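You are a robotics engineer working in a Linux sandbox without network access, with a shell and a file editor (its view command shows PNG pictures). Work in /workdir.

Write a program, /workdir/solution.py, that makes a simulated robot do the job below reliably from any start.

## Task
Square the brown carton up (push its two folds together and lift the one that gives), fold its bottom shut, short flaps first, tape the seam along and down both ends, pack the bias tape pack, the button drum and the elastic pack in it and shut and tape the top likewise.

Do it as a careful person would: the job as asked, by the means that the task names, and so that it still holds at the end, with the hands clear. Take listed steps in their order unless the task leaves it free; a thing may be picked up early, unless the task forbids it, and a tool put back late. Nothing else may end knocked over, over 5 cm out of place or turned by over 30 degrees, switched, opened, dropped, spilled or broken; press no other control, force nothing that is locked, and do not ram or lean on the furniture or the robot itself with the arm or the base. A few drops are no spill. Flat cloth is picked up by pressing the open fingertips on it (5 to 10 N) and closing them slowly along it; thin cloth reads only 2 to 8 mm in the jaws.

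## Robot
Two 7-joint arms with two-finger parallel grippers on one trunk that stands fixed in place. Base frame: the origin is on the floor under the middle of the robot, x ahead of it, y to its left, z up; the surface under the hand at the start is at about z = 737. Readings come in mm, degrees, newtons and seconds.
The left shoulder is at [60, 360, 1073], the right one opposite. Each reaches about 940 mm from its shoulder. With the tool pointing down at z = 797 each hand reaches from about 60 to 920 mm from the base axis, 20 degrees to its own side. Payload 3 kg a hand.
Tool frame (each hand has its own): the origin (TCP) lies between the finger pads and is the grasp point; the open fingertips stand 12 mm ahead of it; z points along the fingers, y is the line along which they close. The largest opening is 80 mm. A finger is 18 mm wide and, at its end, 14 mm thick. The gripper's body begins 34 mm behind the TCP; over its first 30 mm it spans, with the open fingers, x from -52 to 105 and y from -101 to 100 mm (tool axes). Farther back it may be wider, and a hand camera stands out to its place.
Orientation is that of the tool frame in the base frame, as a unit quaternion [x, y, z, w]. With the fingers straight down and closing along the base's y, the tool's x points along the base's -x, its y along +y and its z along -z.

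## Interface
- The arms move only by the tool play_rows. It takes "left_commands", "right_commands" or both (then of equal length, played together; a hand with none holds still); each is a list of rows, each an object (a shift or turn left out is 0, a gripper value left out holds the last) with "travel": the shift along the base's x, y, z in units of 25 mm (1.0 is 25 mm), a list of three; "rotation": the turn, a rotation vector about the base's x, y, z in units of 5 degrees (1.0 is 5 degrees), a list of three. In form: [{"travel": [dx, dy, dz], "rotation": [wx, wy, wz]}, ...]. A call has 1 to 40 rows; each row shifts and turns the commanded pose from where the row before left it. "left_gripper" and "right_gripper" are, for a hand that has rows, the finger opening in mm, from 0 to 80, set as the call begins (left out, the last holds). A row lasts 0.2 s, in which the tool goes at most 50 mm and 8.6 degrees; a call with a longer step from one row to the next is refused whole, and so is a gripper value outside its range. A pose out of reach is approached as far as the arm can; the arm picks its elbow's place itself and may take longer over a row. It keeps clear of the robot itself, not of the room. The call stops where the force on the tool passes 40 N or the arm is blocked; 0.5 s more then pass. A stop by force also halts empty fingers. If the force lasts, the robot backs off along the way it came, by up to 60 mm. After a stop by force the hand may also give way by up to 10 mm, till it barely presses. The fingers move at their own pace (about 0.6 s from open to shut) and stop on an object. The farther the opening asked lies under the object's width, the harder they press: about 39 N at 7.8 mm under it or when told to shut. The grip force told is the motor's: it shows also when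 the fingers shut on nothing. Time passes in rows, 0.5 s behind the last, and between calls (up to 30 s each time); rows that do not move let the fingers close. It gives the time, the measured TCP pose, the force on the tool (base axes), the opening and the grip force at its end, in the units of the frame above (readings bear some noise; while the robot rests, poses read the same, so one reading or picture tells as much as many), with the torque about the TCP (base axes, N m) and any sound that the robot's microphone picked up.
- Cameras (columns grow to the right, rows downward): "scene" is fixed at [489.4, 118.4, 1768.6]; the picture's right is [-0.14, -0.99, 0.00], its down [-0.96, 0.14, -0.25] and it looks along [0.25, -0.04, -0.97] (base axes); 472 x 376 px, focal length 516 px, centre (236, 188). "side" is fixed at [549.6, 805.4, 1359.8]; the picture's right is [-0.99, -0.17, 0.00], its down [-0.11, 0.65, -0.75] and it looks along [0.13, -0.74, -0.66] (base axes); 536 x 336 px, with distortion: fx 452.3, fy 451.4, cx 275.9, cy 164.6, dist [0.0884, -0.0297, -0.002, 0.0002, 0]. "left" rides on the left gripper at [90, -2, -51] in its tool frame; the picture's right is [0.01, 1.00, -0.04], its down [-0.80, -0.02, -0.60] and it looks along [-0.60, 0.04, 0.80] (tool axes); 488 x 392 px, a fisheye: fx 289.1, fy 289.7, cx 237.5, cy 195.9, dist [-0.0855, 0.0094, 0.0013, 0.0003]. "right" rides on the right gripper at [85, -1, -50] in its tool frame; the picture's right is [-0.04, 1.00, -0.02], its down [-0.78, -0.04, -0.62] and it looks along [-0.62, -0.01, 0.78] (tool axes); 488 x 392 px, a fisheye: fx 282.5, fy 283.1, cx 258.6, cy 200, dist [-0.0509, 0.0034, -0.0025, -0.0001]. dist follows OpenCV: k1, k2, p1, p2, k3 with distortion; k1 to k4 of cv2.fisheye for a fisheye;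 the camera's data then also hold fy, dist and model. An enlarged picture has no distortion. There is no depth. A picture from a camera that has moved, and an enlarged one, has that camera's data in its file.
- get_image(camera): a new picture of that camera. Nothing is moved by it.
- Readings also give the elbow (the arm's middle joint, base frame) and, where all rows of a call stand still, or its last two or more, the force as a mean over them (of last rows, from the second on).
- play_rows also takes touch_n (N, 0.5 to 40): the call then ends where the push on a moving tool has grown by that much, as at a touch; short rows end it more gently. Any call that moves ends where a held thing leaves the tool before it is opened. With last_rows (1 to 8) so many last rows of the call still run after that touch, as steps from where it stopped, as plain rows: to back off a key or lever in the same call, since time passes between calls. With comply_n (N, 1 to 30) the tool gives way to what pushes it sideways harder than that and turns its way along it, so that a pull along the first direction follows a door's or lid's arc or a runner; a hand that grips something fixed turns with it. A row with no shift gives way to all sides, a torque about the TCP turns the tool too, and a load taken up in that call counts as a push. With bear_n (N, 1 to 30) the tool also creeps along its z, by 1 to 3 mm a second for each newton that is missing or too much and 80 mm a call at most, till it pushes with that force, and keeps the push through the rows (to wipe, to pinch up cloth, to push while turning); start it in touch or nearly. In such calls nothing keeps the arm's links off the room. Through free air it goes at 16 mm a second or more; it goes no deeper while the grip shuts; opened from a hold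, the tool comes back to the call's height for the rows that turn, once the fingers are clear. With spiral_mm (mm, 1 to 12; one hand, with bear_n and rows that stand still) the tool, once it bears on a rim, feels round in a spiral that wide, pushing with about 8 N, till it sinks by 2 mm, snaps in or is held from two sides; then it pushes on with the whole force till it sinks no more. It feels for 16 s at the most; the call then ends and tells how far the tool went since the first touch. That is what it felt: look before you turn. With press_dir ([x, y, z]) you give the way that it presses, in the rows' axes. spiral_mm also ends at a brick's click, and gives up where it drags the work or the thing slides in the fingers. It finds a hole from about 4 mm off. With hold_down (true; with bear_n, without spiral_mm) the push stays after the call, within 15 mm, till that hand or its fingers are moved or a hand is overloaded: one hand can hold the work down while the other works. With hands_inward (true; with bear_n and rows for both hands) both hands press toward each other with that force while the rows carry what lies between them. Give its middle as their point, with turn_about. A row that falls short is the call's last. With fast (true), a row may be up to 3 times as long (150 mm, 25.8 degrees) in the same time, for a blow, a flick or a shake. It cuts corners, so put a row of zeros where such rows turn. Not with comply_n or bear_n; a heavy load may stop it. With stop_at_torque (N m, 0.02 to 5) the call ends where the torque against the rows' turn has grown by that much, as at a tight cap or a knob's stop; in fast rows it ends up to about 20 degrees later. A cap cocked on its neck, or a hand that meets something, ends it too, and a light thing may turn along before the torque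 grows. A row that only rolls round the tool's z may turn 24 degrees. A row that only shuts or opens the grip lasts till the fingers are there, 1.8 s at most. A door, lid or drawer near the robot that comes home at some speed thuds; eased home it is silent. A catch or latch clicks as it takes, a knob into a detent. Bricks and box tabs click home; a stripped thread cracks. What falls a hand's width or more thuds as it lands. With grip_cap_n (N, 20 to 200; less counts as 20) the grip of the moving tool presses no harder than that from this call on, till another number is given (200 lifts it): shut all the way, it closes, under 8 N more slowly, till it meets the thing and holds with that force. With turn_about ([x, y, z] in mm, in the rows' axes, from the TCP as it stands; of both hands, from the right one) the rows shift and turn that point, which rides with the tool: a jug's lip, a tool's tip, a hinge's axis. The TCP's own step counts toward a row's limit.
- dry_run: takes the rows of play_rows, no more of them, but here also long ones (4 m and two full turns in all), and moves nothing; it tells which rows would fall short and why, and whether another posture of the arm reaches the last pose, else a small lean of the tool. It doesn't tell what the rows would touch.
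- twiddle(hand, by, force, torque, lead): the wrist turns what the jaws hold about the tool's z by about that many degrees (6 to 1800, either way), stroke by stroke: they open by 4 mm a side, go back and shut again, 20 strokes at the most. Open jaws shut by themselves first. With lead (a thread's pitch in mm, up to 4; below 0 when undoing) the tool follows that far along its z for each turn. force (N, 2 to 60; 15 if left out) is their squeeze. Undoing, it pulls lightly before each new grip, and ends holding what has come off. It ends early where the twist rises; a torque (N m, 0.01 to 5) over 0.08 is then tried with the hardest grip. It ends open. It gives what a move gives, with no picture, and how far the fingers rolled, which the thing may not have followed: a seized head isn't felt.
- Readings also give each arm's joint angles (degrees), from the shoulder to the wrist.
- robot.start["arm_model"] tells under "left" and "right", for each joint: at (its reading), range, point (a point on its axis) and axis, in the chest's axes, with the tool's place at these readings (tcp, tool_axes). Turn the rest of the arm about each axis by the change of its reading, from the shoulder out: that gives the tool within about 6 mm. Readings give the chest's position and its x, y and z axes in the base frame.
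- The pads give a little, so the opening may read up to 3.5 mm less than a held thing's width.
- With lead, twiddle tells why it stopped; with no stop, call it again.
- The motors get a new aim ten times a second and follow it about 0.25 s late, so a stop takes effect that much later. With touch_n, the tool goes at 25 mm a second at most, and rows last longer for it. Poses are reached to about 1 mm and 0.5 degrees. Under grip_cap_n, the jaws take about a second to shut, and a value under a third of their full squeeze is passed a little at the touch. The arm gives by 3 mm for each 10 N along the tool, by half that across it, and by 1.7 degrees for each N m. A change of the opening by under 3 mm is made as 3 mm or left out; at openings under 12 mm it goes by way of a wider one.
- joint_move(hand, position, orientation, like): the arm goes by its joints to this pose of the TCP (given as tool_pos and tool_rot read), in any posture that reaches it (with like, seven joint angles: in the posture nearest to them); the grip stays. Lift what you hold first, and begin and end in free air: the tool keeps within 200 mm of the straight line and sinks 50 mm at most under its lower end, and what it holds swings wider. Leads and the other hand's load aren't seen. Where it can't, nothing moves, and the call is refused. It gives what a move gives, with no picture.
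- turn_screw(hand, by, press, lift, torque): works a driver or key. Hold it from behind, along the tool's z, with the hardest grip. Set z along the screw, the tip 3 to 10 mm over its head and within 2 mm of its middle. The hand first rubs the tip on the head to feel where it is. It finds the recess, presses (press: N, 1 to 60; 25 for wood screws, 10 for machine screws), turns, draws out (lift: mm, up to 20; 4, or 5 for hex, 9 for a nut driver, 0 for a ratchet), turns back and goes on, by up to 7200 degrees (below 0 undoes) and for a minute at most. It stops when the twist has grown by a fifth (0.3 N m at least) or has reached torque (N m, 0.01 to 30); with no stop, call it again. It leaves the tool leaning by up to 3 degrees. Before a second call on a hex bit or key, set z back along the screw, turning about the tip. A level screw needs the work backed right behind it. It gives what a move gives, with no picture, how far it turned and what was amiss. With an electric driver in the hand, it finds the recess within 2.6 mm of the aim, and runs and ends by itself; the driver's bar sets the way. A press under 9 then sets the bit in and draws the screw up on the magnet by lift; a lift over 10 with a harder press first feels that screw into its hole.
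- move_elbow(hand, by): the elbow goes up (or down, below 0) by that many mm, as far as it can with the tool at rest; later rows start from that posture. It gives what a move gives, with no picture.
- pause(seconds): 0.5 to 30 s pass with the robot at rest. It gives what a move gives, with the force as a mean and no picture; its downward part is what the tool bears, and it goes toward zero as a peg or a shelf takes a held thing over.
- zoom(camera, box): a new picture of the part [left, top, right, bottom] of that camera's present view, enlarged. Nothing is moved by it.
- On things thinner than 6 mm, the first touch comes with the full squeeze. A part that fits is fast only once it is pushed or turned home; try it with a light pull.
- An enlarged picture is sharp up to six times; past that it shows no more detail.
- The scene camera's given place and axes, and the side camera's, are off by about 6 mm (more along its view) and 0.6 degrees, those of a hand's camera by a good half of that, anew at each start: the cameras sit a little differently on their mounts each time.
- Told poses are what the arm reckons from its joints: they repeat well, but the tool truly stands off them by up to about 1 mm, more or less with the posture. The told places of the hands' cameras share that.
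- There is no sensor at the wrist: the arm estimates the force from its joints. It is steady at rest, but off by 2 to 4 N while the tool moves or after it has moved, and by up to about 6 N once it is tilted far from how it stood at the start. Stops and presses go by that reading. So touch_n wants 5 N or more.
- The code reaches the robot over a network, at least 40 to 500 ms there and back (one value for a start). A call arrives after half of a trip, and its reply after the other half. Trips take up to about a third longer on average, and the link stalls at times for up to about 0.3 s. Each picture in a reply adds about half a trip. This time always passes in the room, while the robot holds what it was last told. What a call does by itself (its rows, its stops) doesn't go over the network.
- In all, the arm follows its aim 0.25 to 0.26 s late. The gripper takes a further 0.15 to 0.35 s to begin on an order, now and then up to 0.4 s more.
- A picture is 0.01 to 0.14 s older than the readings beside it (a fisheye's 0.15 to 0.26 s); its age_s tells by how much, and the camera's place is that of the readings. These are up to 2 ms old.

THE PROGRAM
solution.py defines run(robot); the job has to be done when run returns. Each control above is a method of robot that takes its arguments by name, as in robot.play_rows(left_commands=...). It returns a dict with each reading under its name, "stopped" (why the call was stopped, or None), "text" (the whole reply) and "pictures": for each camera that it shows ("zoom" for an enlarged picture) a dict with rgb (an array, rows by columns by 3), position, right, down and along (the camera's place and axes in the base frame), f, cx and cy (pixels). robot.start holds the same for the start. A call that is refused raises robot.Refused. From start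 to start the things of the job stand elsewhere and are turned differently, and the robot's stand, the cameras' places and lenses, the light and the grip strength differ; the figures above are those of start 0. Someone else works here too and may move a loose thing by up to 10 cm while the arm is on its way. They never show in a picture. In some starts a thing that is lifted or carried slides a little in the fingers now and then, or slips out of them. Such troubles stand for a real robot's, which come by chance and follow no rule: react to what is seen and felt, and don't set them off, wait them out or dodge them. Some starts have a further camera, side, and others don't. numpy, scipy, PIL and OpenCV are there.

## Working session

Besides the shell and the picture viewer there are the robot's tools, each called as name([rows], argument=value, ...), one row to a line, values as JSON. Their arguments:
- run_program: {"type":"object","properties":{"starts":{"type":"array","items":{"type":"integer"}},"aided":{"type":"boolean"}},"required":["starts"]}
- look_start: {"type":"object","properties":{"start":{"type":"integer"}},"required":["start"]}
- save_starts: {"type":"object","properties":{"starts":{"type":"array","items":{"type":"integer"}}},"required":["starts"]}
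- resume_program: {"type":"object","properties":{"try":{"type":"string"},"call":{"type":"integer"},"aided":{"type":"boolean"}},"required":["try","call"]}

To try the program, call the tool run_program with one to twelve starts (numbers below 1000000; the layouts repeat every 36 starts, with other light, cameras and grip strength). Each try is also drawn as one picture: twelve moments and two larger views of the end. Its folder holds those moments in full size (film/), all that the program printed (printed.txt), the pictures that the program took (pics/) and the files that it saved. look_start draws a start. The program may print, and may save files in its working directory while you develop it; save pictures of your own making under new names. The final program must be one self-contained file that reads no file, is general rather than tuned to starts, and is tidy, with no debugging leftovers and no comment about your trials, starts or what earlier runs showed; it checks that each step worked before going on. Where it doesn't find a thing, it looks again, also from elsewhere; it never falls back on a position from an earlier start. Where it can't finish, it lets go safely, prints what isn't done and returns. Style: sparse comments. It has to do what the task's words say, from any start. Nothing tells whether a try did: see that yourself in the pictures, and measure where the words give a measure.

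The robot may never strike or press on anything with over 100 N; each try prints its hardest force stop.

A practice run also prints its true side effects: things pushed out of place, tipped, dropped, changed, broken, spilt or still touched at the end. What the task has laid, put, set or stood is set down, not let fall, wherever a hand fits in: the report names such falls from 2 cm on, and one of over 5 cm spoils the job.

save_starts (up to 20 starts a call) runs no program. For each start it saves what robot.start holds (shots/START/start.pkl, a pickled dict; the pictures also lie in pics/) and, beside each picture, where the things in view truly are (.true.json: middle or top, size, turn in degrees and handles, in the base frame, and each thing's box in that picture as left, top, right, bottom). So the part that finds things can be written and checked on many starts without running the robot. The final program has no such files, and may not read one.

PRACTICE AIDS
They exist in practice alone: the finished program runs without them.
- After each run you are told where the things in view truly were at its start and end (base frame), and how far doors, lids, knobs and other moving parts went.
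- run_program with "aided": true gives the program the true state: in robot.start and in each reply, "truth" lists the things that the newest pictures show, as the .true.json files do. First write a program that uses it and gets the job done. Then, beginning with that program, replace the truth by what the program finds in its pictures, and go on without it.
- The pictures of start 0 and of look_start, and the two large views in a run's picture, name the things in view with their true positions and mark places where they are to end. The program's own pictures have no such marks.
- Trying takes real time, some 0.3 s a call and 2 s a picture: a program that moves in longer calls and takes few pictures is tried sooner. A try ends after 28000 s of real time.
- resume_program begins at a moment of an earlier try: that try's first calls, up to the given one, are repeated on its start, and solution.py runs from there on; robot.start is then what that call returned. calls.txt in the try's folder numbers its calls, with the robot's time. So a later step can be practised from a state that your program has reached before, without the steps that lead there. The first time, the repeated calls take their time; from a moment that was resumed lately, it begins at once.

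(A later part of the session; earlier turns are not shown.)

View /workdir/m.png

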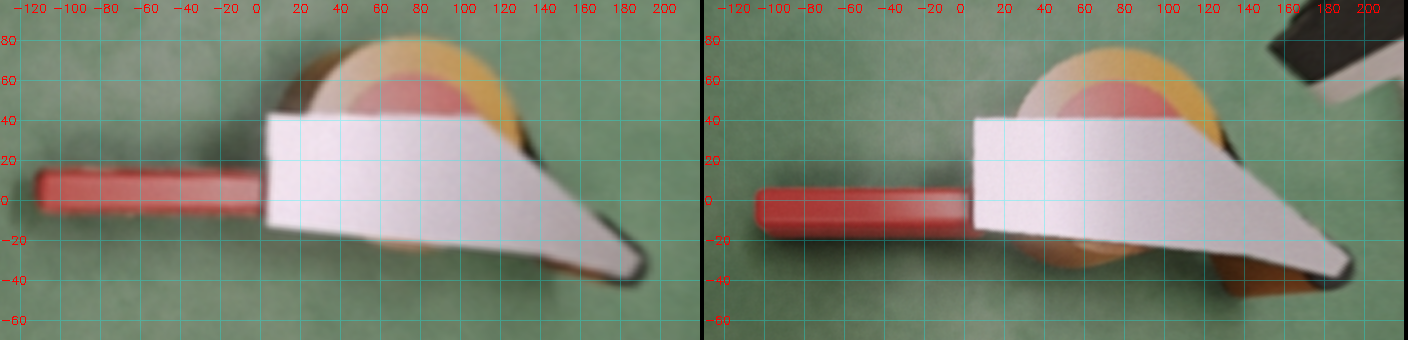

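```bash
cd /workdir; ls; wc -l src/*; cat src/40_rig* src/60_tape*
```

```text
__pycache__
build.py
cmp.py
dev.py
ed.py
exp
final_v1.py
gaps.py
k2.py
k3.py
k4.py
k5.py
k6.py
k7.py
k8.py
k9.py
kin.py
last.sh
lf.sh
lg.sh
lib.py
m.png
m2.png
mk.sh
mock.py
mont.py
mv.sh
pics
rect.py
runs
shots
sm.sh
solution.py
src
src_v1
start0
t1.py
vt
   99 src/10_math.py
   89 src/20_view.py
  129 src/30_find.py
   93 src/35_carton.py
  146 src/40_rig.py
  250 src/50_job.py
  163 src/55_fold.py
  180 src/60_tape.py
  135 src/65_pack.py
   11 src/90_run.py
 1295 total
class Arm:
    """The kinematics of one arm."""

    def __init__(self, model, chest):
        self.at, self.axes, self.points = vec(*model['at']), unit(model['axis']), np.array(model['point']) + chest
        self.tcp, self.turn = vec(*model['tcp']) + chest, np.array(model['tool_axes']).T
        self.low, self.high = np.array(model['range']).T
        self.shoulder = self.points[0]

    def forward(self, joints):
        turn, shift, axes, points = np.eye(3), np.zeros(3), [], []
        for axis, point, angle in zip(self.axes, self.points, joints - self.at):
            axes.append(turn @ axis)
            points.append(turn @ point + shift)
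            turn = turn @ rot(axis, angle)
            shift = points[-1] - turn @ point
        return turn @ self.tcp + shift, turn @ self.turn, np.array(axes), np.array(points)

    def posture(self, pose, roll=-45):
        """Joint angles with the elbow up that give a pose, and their least distance from the joints' ends."""
        joints = vec(10, 20, 0, 110, 0, 60, roll)
        for _ in range(60):
            pos, turn, axes, points = self.forward(joints)
            error = np.r_[(pose[0] - pos) / 300, np.radians(rotvec(pose[1] @ turn.T))]
            jacobian = np.vstack([np.cross(axes, pos - points).T / 300, axes.T])
            inverse = jacobian.T @ np.linalg.inv(jacobian @ jacobian.T + 1e-4 * np.eye(6))
            upright = -0.5 * np.radians(joints[2]) * np.eye(7)[2]
            step = np.degrees(inverse @ (error - jacobian @ upright) + upright)
            joints = joints + step * min(1, 15 / (abs(step).max() + 1e-9))
            joints[:6] = np.clip(joints, self.low, self.high)[:6]
            if abs(step).max() < 0.1:
                break
        middle = (self.low[6] + self.high[6]) / 2
        joints[6] = middle + wrap(joints[6] - middle)
        margin = min(*(joints - self.low), *(self.high - joints), joints[3] - 30)
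        return joints, margin if norm(error) < 0.01 else -300 * norm(error)


class Rig:
    """Both arms and the cameras. A pose is a pair of a position and an orientation matrix."""

    def __init__(self, robot):
        self.robot, self.now, self.heard, self.settled = robot, robot.start, '', True
        self.arms = {h: Arm(robot.start['arm_model'][h], vec(*robot.start['chest position'])) for h in HANDS}
        self.aims = {h: self.pose(h) for h in HANDS}
        self.tones, self.shifts = {}, {}

    def pose(self, hand):
        return vec(*self.now[hand + '_tool_pos']), Rotation.from_quat(self.now[hand + '_tool_rot']).as_matrix()

    def force(self, hand):
        return vec(*self.now[hand + '_wrist_force'])

    def width(self, hand):
        return self.now[hand + '_grip_width']

    def reachable(self, hand, pose):
        """A pose in free air, drawn toward the shoulder as far as it would stretch the arm."""
        arm = self.arms[hand]
        inward = unit((arm.shoulder - pose[0]) * (1, 1, 0))
        return next((p for p in (shifted(pose, inward * d) for d in range(0, 300, 10)) if arm.posture(p)[0][3] > 38), pose)

    def go(self, left=(), right=(), step=45, turn=8, still=0, opening=None, **options):
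        """Lead the hands through their poses in step; tells whether a touch that was asked for ended it."""
        paths = {h: path for h, path in zip(HANDS, (left, right)) if path}
        rows = {h: [] for h in paths}
        for i in range(max(map(len, paths.values()))):
            goals = {h: path[min(i, len(path) - 1)] for h, path in paths.items()}
            moves = {h: (p - self.aims[h][0], rotvec(r @ self.aims[h][1].T)) for h, (p, r) in goals.items()}
            n = int(max(max(norm(a) / step, norm(b) / turn) for a, b in moves.values())) + 1
            for h, (a, b) in moves.items():
                rows[h] += [{'travel': (a / n / 25).tolist(), 'rotation': (b / n / 5).tolist()}] * n
            self.aims.update(goals)
        rows = {h: r + [{'travel': [0, 0, 0]}] * still for h, r in rows.items()}
        grips = {} if opening is None else {h + '_gripper': float(w) for h, w in zip(paths, np.clip(opening, (0, 0), 80))}
        for i in range(0, max(map(len, rows.values())), 40):
            self.now = self.robot.play_rows(**{h + '_commands': r[i:i + 40] for h, r in rows.items()}, **grips, **options)
            self.heard += ' '.join(line for line in self.now['text'].split('\n') if 'heard' in line)
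            self.settled, grips = still > 1, {}
            if self.now['stopped']:
                return self.after_stop({h: [self.aims[h]] for h in HANDS if h not in paths}, 'touch_n' in options)
        if 'out of reach' in self.now['text'] and any(norm(self.pose(h)[0] - self.aims[h][0]) > 6 for h in paths):
            self.aims.update({h: self.pose(h) for h in paths})
            raise Failed('a pose is out of reach')
        return False

    def after_stop(self, idle, feeling):
        """A stop slackens both arms; a hand that only held something down takes up its pressure again."""
        why, slipped = self.now['stopped'], 'left the tool' in self.now['text']
        self.aims = {h: self.pose(h) for h in HANDS}
        if (slipped or feeling) and any(norm(path[0][0] - self.aims[h][0]) > 2 for h, path in idle.items()):
            self.go(**idle, step=3)
        if slipped or not feeling:
            raise (Slipped if slipped else Failed)(why)
        return True

    def move(self, hand, *poses, **options):
        return self.go(**{hand: poses}, **options)

    def both(self, *pairs, **options):
        return self.go(*zip(*pairs), **options)

    def nudge(self, hand, shift, **options):
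        return self.move(hand, shifted(self.aims[hand], shift), **options)

    def grip(self, hand, opening, **options):
        self.move(hand, self.aims[hand], opening=opening, still=5, **options)
        return self.width(hand)

    def swing(self, hand, pose):
        """Go through free air by the joints, which also unwinds the wrist and raises the elbow."""
        arm = self.arms[hand]
        joints, _ = arm.posture(pose)
        for _ in range(3):
            try:
                self.now = self.robot.joint_move(hand=hand, position=pose[0].tolist(), like=joints.tolist(),
                                                 orientation=Rotation.from_matrix(pose[1]).as_quat().tolist())
            except self.robot.Refused:
                continue
            self.aims[hand], self.settled = self.pose(hand), False
            return self.after_stop({}, False) if self.now['stopped'] else None
        way = np.linspace(self.now[hand + '_joint angles'], joints, 9)[1:-1]
        places = np.linspace(self.aims[hand][0], pose[0], 9)[1:-1]
        return self.move(hand, *((place, arm.forward(q)[1]) for place, q in zip(places, way)), pose)

    def look(self, camera):
        if not self.settled:
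            self.now, self.settled = self.robot.pause(seconds=0.5), True
        view = View(self.robot.get_image(camera=camera)['pictures'][camera], self.tones.get(camera))
        self.tones[camera] = view.tone
        if camera in self.shifts:
            view.eye += self.pose(camera)[1] @ self.shifts[camera]
        return view


def shifted(pose, shift):
    return pose[0] + shift, pose[1]


def touching(point, normal, turn, opening=0, side=None):
    """The pose in which the fingertips, or only the one toward side, meet a plane at this point."""
    spans = (-opening / 2 - 13.5, opening / 2 + 13.5) if side is None else np.sign(turn[:, 1] @ side) * (opening / 2 + vec(0, 13.5))
    tips = block((-9, 9), spans, [12]) @ turn.T
    gaps = tips @ normal - (tips @ normal).min()
    lead = np.average(tips - np.outer(gaps, normal), 0, np.exp(-gaps))
    return point - lead, turn
    def gun_grasp(self, gun):
        """The pose on the gun's handle, leaning sideways where a neighbour asks for it."""
        left, right = (self.bench.room(gun.place(patch(-20, 0, v, v + 20))).min() < 6 for v in (85, -105))
        return gun(0, 0, 33), rot(gun.u, 7 * left - 7 * right) @ rot(gun.v, -18) @ down(gun.yaw)

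    def look_for_gun(self):
        rig = self.rig
        self.lift_hands(330, ['left'])
        for x, y, yaw in ((430, 250, 0), (520, 420, -70), (600, 250, -20), (400, 420, -30)):
            rig.swing('left', (vec(x, self.tape_at.origin[1] + y, self.table + 380), down(yaw) @ rot(Y, 15)))
            found = find_gun([rig.look('left')], self.table) or find_gun([rig.look('scene')], self.table)
            if found:
                return found
        raise Failed('the tape gun is not in sight')

    def drag_gun(self, twist):
        """Slide the gun under two fingertips into the open."""
        rig, hub = self.rig, self.gun(76, 26, 57 + TIP)
        way = (self.gun_home(40, 0, 0) - hub) * (1, 1, 0)
        poses = [(hub, down(yaw) @ rot(Y, lean)) for yaw in range(-180, 100, 15) for lean in (0, -25, 25)]
        poses.sort(key=lambda p: 9 * self.intrusion(p) + norm(rotvec(p[1] @ down(0).T)))
        pose = next((p for p in poses if rig.arms['left'].posture(p)[1] > 8), None)
        if pose is None:
            raise Failed('the tape gun is out of reach')
        self.veer('left', self.raised(pose, 260), opening=50)
        rig.move('left', shifted(pose, Z * 45), step=25, still=1)
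        top = vec(*hub[:2], self.feel('left', 55) + TIP - 4)
        rig.move('left', (top, pose[1]), step=2)
        rig.move('left', (top + unit(way) * min(norm(way), 130), rot(Z, twist) @ pose[1]), step=10, turn=4)
        self.lift_hands(260, ['left'])

    def fetch_gun(self):
        rig = self.rig
        for _ in range(8):
            self.gun = self.gun or self.look_for_gun()
            pose = self.gun_grasp(self.gun)
            awkward = rig.arms['left'].posture(pose)[1] < 5
            if self.gun_home and (awkward or self.intrusion(pose)):
                self.drag_gun(40 * awkward)
                self.gun = None
                continue
            self.veer('left', self.raised(pose, rig.aims['left'][0][2] - self.table), opening=56)
            rig.move('left', shifted(pose, Z * 130))
            before, self.gun = self.gun, find_gun([rig.look('left')], self.table)
            if self.gun and norm(before.origin - self.gun.origin) < 20 and self.grip_gun():
                return
        raise Failed('the tape gun could not be picked up')

    def grip_gun(self):
        rig, pose = self.rig, self.gun_grasp(self.gun)
        rig.move('left', shifted(pose, Z * 45), step=25, still=1)
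        if not rig.move('left', pose, step=5, touch_n=12):
            rig.grip('left', 30)
            rig.nudge('left', self.gun.u * 18, step=4)
            if 17 < rig.grip('left', 0, grip_cap_n=200) < 27:
                self.gun_home, self.hold = self.gun_home or self.gun, (vec(12, 0, 33), rot(Y, -17) @ down(0))
            else:
                rig.grip('left', 56)
        rig.move('left', shifted(pose, Z * 100), step=20)
        return self.hold is not None

    def over_gun_home(self, height):
        return shifted(self.gun_grasp(self.gun_home), self.gun_home.u * 12 + Z * height)

    def return_gun(self):
        rig = self.rig
        rig.move('left', self.over_gun_home(100), self.over_gun_home(25), step=25, turn=6, still=1)
        rig.move('left', self.over_gun_home(-4), step=3, touch_n=9)
        if rig.width('left') < 15:
            raise Slipped('the hand is empty')
        rig.grip('left', 56)
        self.gun, self.hold = self.gun_home, None
        self.lift_hands(hands=['left'])

    def roller(self, u, w, steep, v=0):
        """The left hand's pose that puts the gun's roller at this place, with the gun pointing down so steeply."""
        ahead = -self.box.u * cos(steep) - Z * sin(steep)
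        gun = np.column_stack([ahead, np.cross(self.box.v, ahead), self.box.v])
        return self.box(u, v, w) + gun @ (self.hold[0] - GUN_ROLLER), gun @ self.hold[1]

    def roll(self, *places, stretch=None, **options):
        """Lead the roller through these places; tells whether tape has been heard to unwind on this stretch."""
        self.rig.heard = ''
        self.rig.move('left', *(self.roller(*p) for p in places), **options)
        if self.rig.width('left') < 15:
            raise Slipped('the hand is empty')
        if stretch and 'rip' in self.rig.heard:
            self.laid.add(stretch)
        return stretch in self.laid

    def beside_seam(self, height):
        return touching(self.box(30, -56, 6 + height), Z, aim(self.box.v * sin(35) - Z * cos(35), -self.box.v))

    def tape_wall(self, side, heights, depths, steep, step):
        """Roll along an end wall bit by bit, and press again, deeper, where the tape is not heard to take."""
        for w in heights:
            run_up = []
            for depth in depths:
                if self.roll(*run_up, (side * depth, w, steep), stretch=(side, w), step=step, still=2):
                    break
                run_up = [(side * 140, w, steep)] * 2
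        if sum((side, w) in self.laid for w in heights) < 2:
            raise Failed('the tape does not take on an end of the carton')

    def tape_near_end(self):
        self.roll((-160, 45, 88), (-150, -14, 92), (-142, -39, 92), step=20)
        self.tape_wall(-1, (-39, -22, -3), (113, 106, 99), 92, 43)
        self.roll((-124, 4, 92), (-122, 28, 92), step=6)

    def tape_seam(self):
        rig, roll = self.rig, self.roll
        roll((-107, 32, 94), step=20, still=2)
        free = rig.force('left')[2]
        for w in range(16, 0, -3):
            roll((-107, w, 94), step=4, still=2)
            if rig.force('left')[2] > free + 7:
                break
        rise = rig.pose('left')[0][2] - rig.aims['left'][0][2]
        self.hold = self.hold[0] - X * (w + rise - 16.5), self.hold[1]
        if not roll((-50, 12, 94), stretch='start', step=6):
            raise Failed('the tape does not take on the seam')
        rig.nudge('right', Z * 25, step=15)
        rig.move('right', self.beside_seam(14))
        rig.move('right', self.beside_seam(-6), step=3)
        if not all([roll((u, 12, steep), stretch=u, step=8, turn=5) for u, steep in ((5, 94), (55, 93), (105, 90))]):
            raise Failed('the tape does not run along the seam')

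    def tape_far_end(self):
        """Push the carton nearer with the roller, so that the gun has room to lie low, and roll down the far end."""
        rig, roll = self.rig, self.roll
        roll((110, 17, 80), (112, 19, 40), (133, 19, 37), (138, -4, 37), (138, -20, 37), step=8, turn=5)
        rig.move('right', self.beside_seam(18), step=10)
        way = min(self.box.origin[0] - 385, self.bench.inset(self.box.origin) - 65) / self.box.u[0]
        self.box = Frame(*self.box(-max(way, 0), 0, 0)[:2], *self.box.state[2:])
        rig.both((self.roller(125, -20, 37), self.beside_seam(18)), step=6)
        rig.move('right', self.beside_seam(-6), step=3)
        roll((138, -10, 37), (138, -2, 24), step=10, turn=5, still=1)
        low = np.clip(24 - (rig.arms['left'].high[6] - rig.now['left_joint angles'][6]), 12, 24)
        roll((136, 0, low), turn=5)
        self.tape_wall(1, (0, -18, -37), (116, 112, 108), low, 7)
        roll((116, -42, low), (138, -42, low), step=5)

    def run_gun(self, stages):
        """Fetch the gun, straighten it against the carton's side, work off the stages and lay it down again."""
        rig, roll = self.rig, self.roll
        if stages:
            rig.swing('left', (self.box.at(self.table)(0, 215, 240), down(self.box.yaw - 90)))
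            self.box = fit_box([rig.look('left')], self.box, self.table, 48)[0] or self.box
        self.fetch_gun()
        if norm(self.gun.origin - self.gun_home.origin) > 60:
            self.lift_hands(self.box.origin[2] - self.table + 60, ['left'])
            self.veer('left', self.raised(self.over_gun_home(0), rig.aims['left'][0][2] - self.table), step=25, turn=6)
        if stages:
            roll((90, -55, 90, 225), step=25, turn=6)
            roll((20, -55, 90, 150), (20, -55, 90, 109), step=12)
            roll((20, -55, 90, 125), (-40, 45, 90, 125), step=20)
            while stages:
                stages[0]()
                del stages[0]
            roll((175, -50, 45), (240, -50, 85), step=12, turn=6)
            roll((250, -50, 90, 225), step=25)
        self.return_gun()

    def tape(self):
        rig, stages = self.rig, [self.tape_near_end, self.tape_seam, self.tape_far_end]
        self.laid = set()
        rig.move('left', self.raised(shifted(rig.aims['left'], self.box.v * 120), 280))
        for _ in range(4):
            try:
                self.run_gun(stages)
                break
            except Slipped:
                print('The tape gun slipped from the fingers.')
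                self.gun, self.hold = None, None
                rig.grip('left', 56)
                self.lift_hands(330, ['left'])
        else:
            raise Failed('the tape gun keeps slipping')
        rig.nudge('right', Z * 30, step=15)
        rig.move('right', self.raised(shifted(rig.aims['right'], -self.box.v * 150)))
```

```bash
cd /workdir; cat src/50_job* src/90_run*; cat ed.py; cat build.py
```

```text
TIP = 12.4
RIM_UPSIDE_DOWN, RIM_UPRIGHT = 173, 99.5
BODY = np.vstack([patch(-30, 30, -105, 105), patch(-60, 110, -45, 45)]) - 60 * Z
PACK_LEAN = 8
PLACES = {'bias tape pack': (-27, 8), 'button drum': (39, 14), 'elastic pack': (-24, 38)}


class Job:
    """The carton's frame has u along its seam, to the right or away, and its origin level with the upper flaps' creases."""

    def __init__(self, robot):
        self.rig = Rig(robot)
        self.table, self.flat, self.opened, self.box, self.gun = 737.0, None, 0, None, None
        self.gun_home, self.hold, self.laid = None, None, set()
        self.taken_at, self.goods, self.tumbled = None, {}, set()
        self.bench, self.lay_at, self.fold_at, self.tape_at, self.turn_at = None, None, None, None, None

    def steps(self):
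        return [
            ('find the carton and the tape gun', self.survey),
            ('slide the carton into reach', self.slide),
            ('square the carton up', self.square),
            ('stand it upside down', self.stand_up),
            ('fold the short bottom flaps', lambda: self.fold_short_flaps(0)),
            ('fold the long bottom flaps', lambda: self.fold_long_flaps(False)),
            ('tape the bottom', self.tape),
            ('turn the carton over', self.turn_over),
            ('open it wide', self.open_wide),
            *((f'pack the {name}', lambda name=name: self.pack(name)) for name in GOODS),
            ('fold the short top flaps', lambda: self.fold_short_flaps(-66)),
            ('fold the long top flaps', lambda: self.fold_long_flaps(True)),
            ('tape the top', self.tape),
        ]

    def lift_hands(self, height=300, hands=HANDS):
        rig = self.rig
        rig.go(**{h: [rig.reachable(h, self.raised(rig.aims[h], height))] for h in hands}, step=25)

    def within_reach(self, hand, point, reach=750):
        out = (point - self.rig.arms[hand].shoulder) * (1, 1, 0)
        return point - unit(out) * max(norm(out) - reach, 0)

    def travel(self, pair):
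        """Bring both hands to these poses, by the joints where they have far to turn."""
        rig = self.rig
        if all(norm(rotvec(pose[1] @ rig.aims[h][1].T)) < 95 and abs(rig.now[h + '_joint angles'][2]) < 35 for h, pose in zip(HANDS, pair)):
            rig.both(pair)
        else:
            for hand, pose in zip(HANDS, pair):
                rig.swing(hand, pose)

    def veer(self, hand, pose, **options):
        """Take a hand, pointing down, to a pose the way round that its wrist allows."""
        (a, start), (b, end), middle = self.rig.aims[hand], pose, {'left': -50, 'right': 70}[hand]
        first, last = (middle + wrap(np.degrees(np.arctan2(-r[1, 0], -r[0, 0])) - middle) for r in (start, end))
        halfway = [((a + b) / 2, rot(Z, (last - first) / 2) @ start)] if abs(last - first) > 120 else []
        self.rig.move(hand, *(self.rig.reachable(hand, p) for p in (*halfway, pose)), **options)

    def intrusion(self, pose):
        """How far a hand that is low over the table would reach into the standing carton."""
        return np.maximum((124, 92) - abs(self.box.local(pose[0] + BODY @ pose[1].T))[:, :2], 0).min(1).max()

    def watch(self, middle, half, height, yaw=0):
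        """Look at a place from its left and from its right."""
        at = Frame(*middle[:2], yaw, self.table)
        self.travel([(self.within_reach(h, at(0, s * half, height)), down(yaw - s * 90)) for h, s in zip(HANDS, (1, -1))])
        return [self.rig.look(h) for h in HANDS]

    def overview(self, n=0):
        x, y, yaw = ((430, 0, 25), (480, 110, 40), (480, -110, 10))[n % 3]
        self.travel([(vec(x, y + 520, 1120), down(-yaw)), (vec(x, y - 330, 1120), down(yaw))])
        return [self.rig.look(camera) for camera in ('left', 'right', 'scene')]

    def survey(self):
        rig = self.rig
        shots = {h: [(View(rig.now['pictures'][h]), *rig.pose(h), rig.width(h))] for h in HANDS}
        for hand, view in zip(HANDS, self.overview()):
            rig.shifts[hand] = camera_shift(shots[hand] + [(view, *rig.pose(hand), rig.width(hand))])
        self.map_bench()

    def map_bench(self):
        for n in range(3):
            views = self.overview(n)
            self.flat = find_flat(views, self.table)
            self.gun = find_gun(views[:1], self.table) or find_gun(views[2:], self.table)
            if self.flat and self.gun:
                break
        else:
            raise Failed('the tape gun is not in sight' if self.flat else 'the carton is not in sight')
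        close = fit_flat(self.watch(self.flat.origin, 170, 190), self.flat, True, (30, 20, 10, 5))
        by_scene = close and fit_flat(views[2:], self.flat.at(close.origin[2]))
        if by_scene and norm(close.origin - by_scene.origin) < 45:
            self.flat, self.table = close, close.origin[2]
            views[2].eye += close.origin - by_scene.origin
        self.bench = bench = Bench(views, self.flat, self.gun)
        self.tape_at = bench.spot(np.vstack([patch(-260, 130, -100, 100), patch(130, 225, 20, 120), patch(-20, 60, 100, 220)]),
                                  Frame(550, 100, 14, self.table), range(540, 561, 10), range(20, 161, 10), [14], 130)
        lane = self.tape_at.origin[1]
        self.turn_at = bench.spot(np.vstack([patch(-130, 130, -100, 160), patch(-70, 70, -200, 200)]), Frame(530, lane, 10, self.table),
                                  range(500, 561, 10), np.arange(-60, 41, 10) + lane, [10], 130)
        self.fold_at = bench.spot(np.vstack([patch(-135, 135, -90, 135), patch(-235, 235, 20, 70)]), Frame(470, lane, -90, self.table),
                                  range(400, 521, 10), np.arange(-40, 41, 10) + lane, [-90], 100)
        self.lay_at = bench.spot(np.vstack([patch(-215, 215, -130, 130), patch(-345, 345, -30, 30), patch(-280, -215, -105, 105)]),
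                                 Frame(490, 60, -90, self.table), range(380, 541, 15), range(-60, 181, 15), (-96, -90, -84), 100)

    def see_flat(self):
        for _ in range(4):
            if self.opened < 10:
                found = fit_flat(self.watch(self.flat.origin, 170, 170), self.flat)
            else:
                found, self.opened = fit_tube(self.watch(self.flat(-60, 0, 0), 230, 280), self.flat)
            if found is None:
                self.map_bench()
                continue
            moved, self.flat = norm(found.origin - self.flat.origin), found
            if moved < 30:
                return
        raise Failed('the flat carton is not in sight')

    def feel(self, hand, depth):
        """Lower a hand until its fingertips touch; gives the height of what they touch."""
        if not self.rig.nudge(hand, -depth * Z, step=2, touch_n=7):
            raise Failed('the fingers met nothing')
        return self.rig.pose(hand)[0][2] - TIP

    def slide(self, within=20):
        for _ in range(7):
            self.see_flat()
            if self.opened > 40 or norm((self.flat.origin - self.lay_at.origin)[:2]) + abs(wrap(self.flat.yaw - self.lay_at.yaw)) * 2 < within:
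                return
            route = self.bench.route(self.flat, self.lay_at)
            whole = abs(route[-1].yaw - self.flat.yaw)
            share = whole / np.ceil(whole / 62 + 1e-6)
            self.drag([self.flat] + [f for f in route if abs(f.yaw - self.flat.yaw) < share + 1])
        raise Failed('the carton does not slide')

    def drag(self, frames):
        """Slide the flat carton through these frames under a fingertip of each hand."""
        rig = self.rig
        spots = block(range(-160, 161, 20), range(-105, 106, 35), [0])
        tracks = np.array([f.place(spots) for f in frames])
        strain = [np.maximum(np.linalg.norm((tracks - rig.arms[h].shoulder)[..., :2], axis=2).max(0) - 755, 0)
                  + np.maximum(25 - self.bench.inset(tracks).min(0), 0) for h in HANDS]
        apart = (tracks[:, :, None, 1] - tracks[:, None, :, 1]).min(0)
        cost = (20 * (strain[0][:, None] + strain[1] + np.maximum(225 - apart, 0))
                + np.linalg.norm(spots[:, None] + spots, axis=2) + np.linalg.norm(spots[:, None] - spots, axis=2) / 2)
        pair = spots[list(np.unravel_index(cost.argmin(), cost.shape))]
        middle = (frames[0].yaw + frames[-1].yaw) / 2

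        def poses(frame, heights):
            return [(vec(*frame.place(p)[:2], z), down(frame.yaw - middle - s * 90)) for p, z, s in zip(pair, heights, (1, -1))]

        rig.both(poses(frames[0], [self.table + 110] * 2), poses(frames[0], [self.table + 38] * 2), opening=0, step=25, still=1)
        tops = vec(*(self.feel(h, 36) for h in HANDS))
        self.table = tops.mean() - 10.5
        rig.both(poses(frames[0], tops + TIP - 3.5), step=2)
        self.flat = frames[-1].at(self.table)
        try:
            rig.both(*(poses(f, tops + TIP - 3.5) for f in frames[1:]), step=18, turn=5)
        except Failed as trouble:
            print('Sliding stopped:', trouble)
        self.lift_hands(110)

    def square(self):
        for _ in range(4):
            try:
                self.open_tube()
            except Failed as trouble:
                print('Squaring stopped:', trouble)
                self.rig.nudge('right', self.flat.u * 70 + Z * 10, step=10)
            self.lift_hands(260)
            self.opened = 75
            self.slide(within=35)
            if self.opened > 60:
                return
        raise Failed('the carton does not stay open')

    def open_tube(self):
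        """Push the folds together, lift the one that gives, then bend the creases past square so that they stay."""
        rig, flat = self.rig, self.flat

        def stop(u, w, lean=0):
            return self.flat(-u, 0, w), rot(flat.v, -lean) @ down(flat.yaw)

        def lever(u, w):
            return self.flat(u, 0, w), down(flat.yaw + 180)

        def arc(angle, out=0):
            return lever(44 + 150 * cos(angle) + out, 10 + 150 * sin(angle))

        def hook(angle, press=-1, out=0):
            lean = np.interp(angle, (84, 104), (12, 2))
            tip = self.flat(150 * cos(angle) - 49 + out, 0, 8 + 150 * sin(angle) - press)
            return touching(tip, Z, aim(-flat.u * sin(lean) - Z * cos(lean), -flat.v), 80, -flat.u)

        shut = self.opened < 12
        rig.both(*((stop(207, w), lever(207, w if shut else 170)) for w in (170, 30)), opening=40, step=25, still=1)
        level = self.feel('left', 28)
        if abs(level - self.table) > 5.5:
            raise Failed('a finger came down on the carton')
        self.table, self.flat = level, flat.at(level)
        if shut:
            rig.both((stop(207, 13.5), lever(207, 14)), step=5)
            rig.both((stop(197, 13.5), lever(197, 14)), (stop(186, 13.5), lever(186, 17.5)), step=3)
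            if (rig.force('right') - rig.force('left')) @ flat.u < 18:
                raise Failed('the folds are not between the fingers')
            rig.move('right', *(lever(184 - w * w / 300, 17.5 + w) for w in (4, 12, 20, 30, 40)), step=3)
            rig.move('left', stop(193, 13.5))
            rig.move('right', *map(arc, (20, 30, 45)), step=8)
            rig.move('left', stop(194, 15.5, 3), stop(200, 17, 25), turn=2.5)
            rig.move('right', *map(arc, (60, 75, 60, 45, 35, 25)), arc(25, 30), lever(215, 125), step=10)
        else:
            rig.move('left', stop(215, 30, 25), stop(215, 17, 25), stop(200, 17, 25), step=8)
        low = 19 if shut else self.opened - 5
        rig.move('right', hook(low, -50, 16), opening=80)
        rig.move('right', hook(low, 0, 16), *map(hook, np.linspace(low, 55, 4)), step=8)
        rig.move('left', stop(199, 21, 30))
        rig.move('right', hook(70, 1), hook(84, 10), step=8)
        rig.move('left', stop(214, 31, 30), stop(219, 90, 30), stop(310, 230, 30), step=25)
        rig.move('right', hook(94, 10), *(hook(angle, 8) for angle in (104, 118, 133, 118, 104, 86)), hook(74, -8), hook(68, -50), step=9)

    def see_box(self, guess, lane):
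        """Find the standing carton near a guess; gives how far it is out of square."""
        for half, height, spread in ((235, 300, 24), (300, 380, 120)):
            found, skew = fit_box(self.watch(guess.origin, half, height, lane), guess, self.table, spread)
            if found:
                self.box = found
                return skew
        raise Failed('the carton is not where it was set')

    def stand_up(self):
        rig, flat = self.rig, self.flat
        middle, goal = flat(-75 + 116 * cos(self.opened) / sin(self.opened), 0, 120), self.fold_at.at(self.table)

        def clamp(point, gap, roll, u):
            return [(point + s * u * (124 + gap), aim(-s * u, rot(-u, roll - 12) @ Z)) for s in (-1, 1)]

        self.travel(clamp(middle + Z * 160, 70, 0, flat.u))
        rig.both(clamp(middle + Z * 70, 30, 0, flat.u), clamp(middle, 20, 0, flat.u), opening=40, step=25)
        self.squeeze(clamp(middle, -3, 0, flat.u))
        rig.both(clamp(middle + Z * 90, -3, 0, flat.u), *(clamp(goal(0, 44, w), -3, 90, goal.u) for w in (210, 140)), step=15)
        rig.both(clamp(goal(0, 44, 126), -3, 90, goal.u), step=3)
        rig.both(clamp(goal(0, 44, 127), 25, 90, goal.u), step=8)
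        rig.both(clamp(goal(0, 44, 200), 30, 70, goal.u), clamp(goal(0, 44, 320), 100, 0, goal.u))
        self.see_box(goal.at(self.table + RIM_UPSIDE_DOWN), 0)

    def squeeze(self, pair):
        self.rig.both(pair, step=4)
        if (self.rig.force('left') - self.rig.force('right')) @ unit(pair[0][0] - pair[1][0]) < 10:
            raise Failed('the carton is not between the hands')
def run(robot):
    job = Job(robot)
    steps = job.steps()
    for i, (_, step) in enumerate(steps):
        try:
            step()
        except (Failed, robot.Refused) as trouble:
            print(f'Stopped: {trouble}. Not done: ' + '; '.join(name for name, _ in steps[i:]))
            job.let_go()
            return
    print('The carton is packed and taped.')
def sub(f,a,b):
    f='/workdir/src/'+f+'.py' if '.' not in f else f
    s=open(f).read(); assert s.count(a)==1,(f,a,s.count(a)); open(f,'w').write(s.replace(a,b))
def fn(f,name,new):
    """replace a whole def (method or function)"""
    import re
    f='/workdir/src/'+f+'.py'; s=open(f).read()
    m=re.search(r'^( *)def '+name+r'\(.*\n(?:(?:\1 +.*)?\n)*',s+'\n',re.M); assert m,name
    old=m.group(0); tail=old[len(old.rstrip('\n')):]
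    open(f,'w').write(((s+'\n')[:m.start()]+(new.strip('\n')+tail if new else '')+(s+'\n')[m.end():]).rstrip('\n')+'\n')
#!/usr/bin/env python3
"""build.py final | build.py dev [last] [run_dir step] [extra.py]"""
import sys,glob,py_compile,os,time
src='\n\n\n'.join(open(f).read().strip('\n') for f in sorted(glob.glob('/workdir/src/*.py')))+'\n'
src=src.replace('\n\n\n    def ','\n\n    def ')
a=sys.argv[1:]
if a[0]=='dev':
    ex=[x for x in a if x.endswith('.py')]; a=[x for x in a if x not in ex]
    last=int(a[1]) if len(a)>1 else 99; res=''
    if len(a)>2:
        f=glob.glob(f'/workdir/runs/{a[2]}*/state_{a[3]}_*.txt')[0]; res=open(f).read(); print('resume',f)
    src+=f"\nLAST={last}\nSPLIT={os.environ.get('SPLIT','').split()!r}\nLETGO={os.environ.get('LETGO',0)}\nRESUME={res!r}\nTRACE={os.environ.get('TRACE','fit_flat fit_tube fit_box find_gun fit_goods fit_gun_in_hand see_tape').split()!r}\n"+open('/workdir/dev.py').read()+''.join(open(x).read() for x in ex)
open('/workdir/solution.py','w').write(src); py_compile.compile('/workdir/solution.py',doraise=True); print(time.ctime())
```

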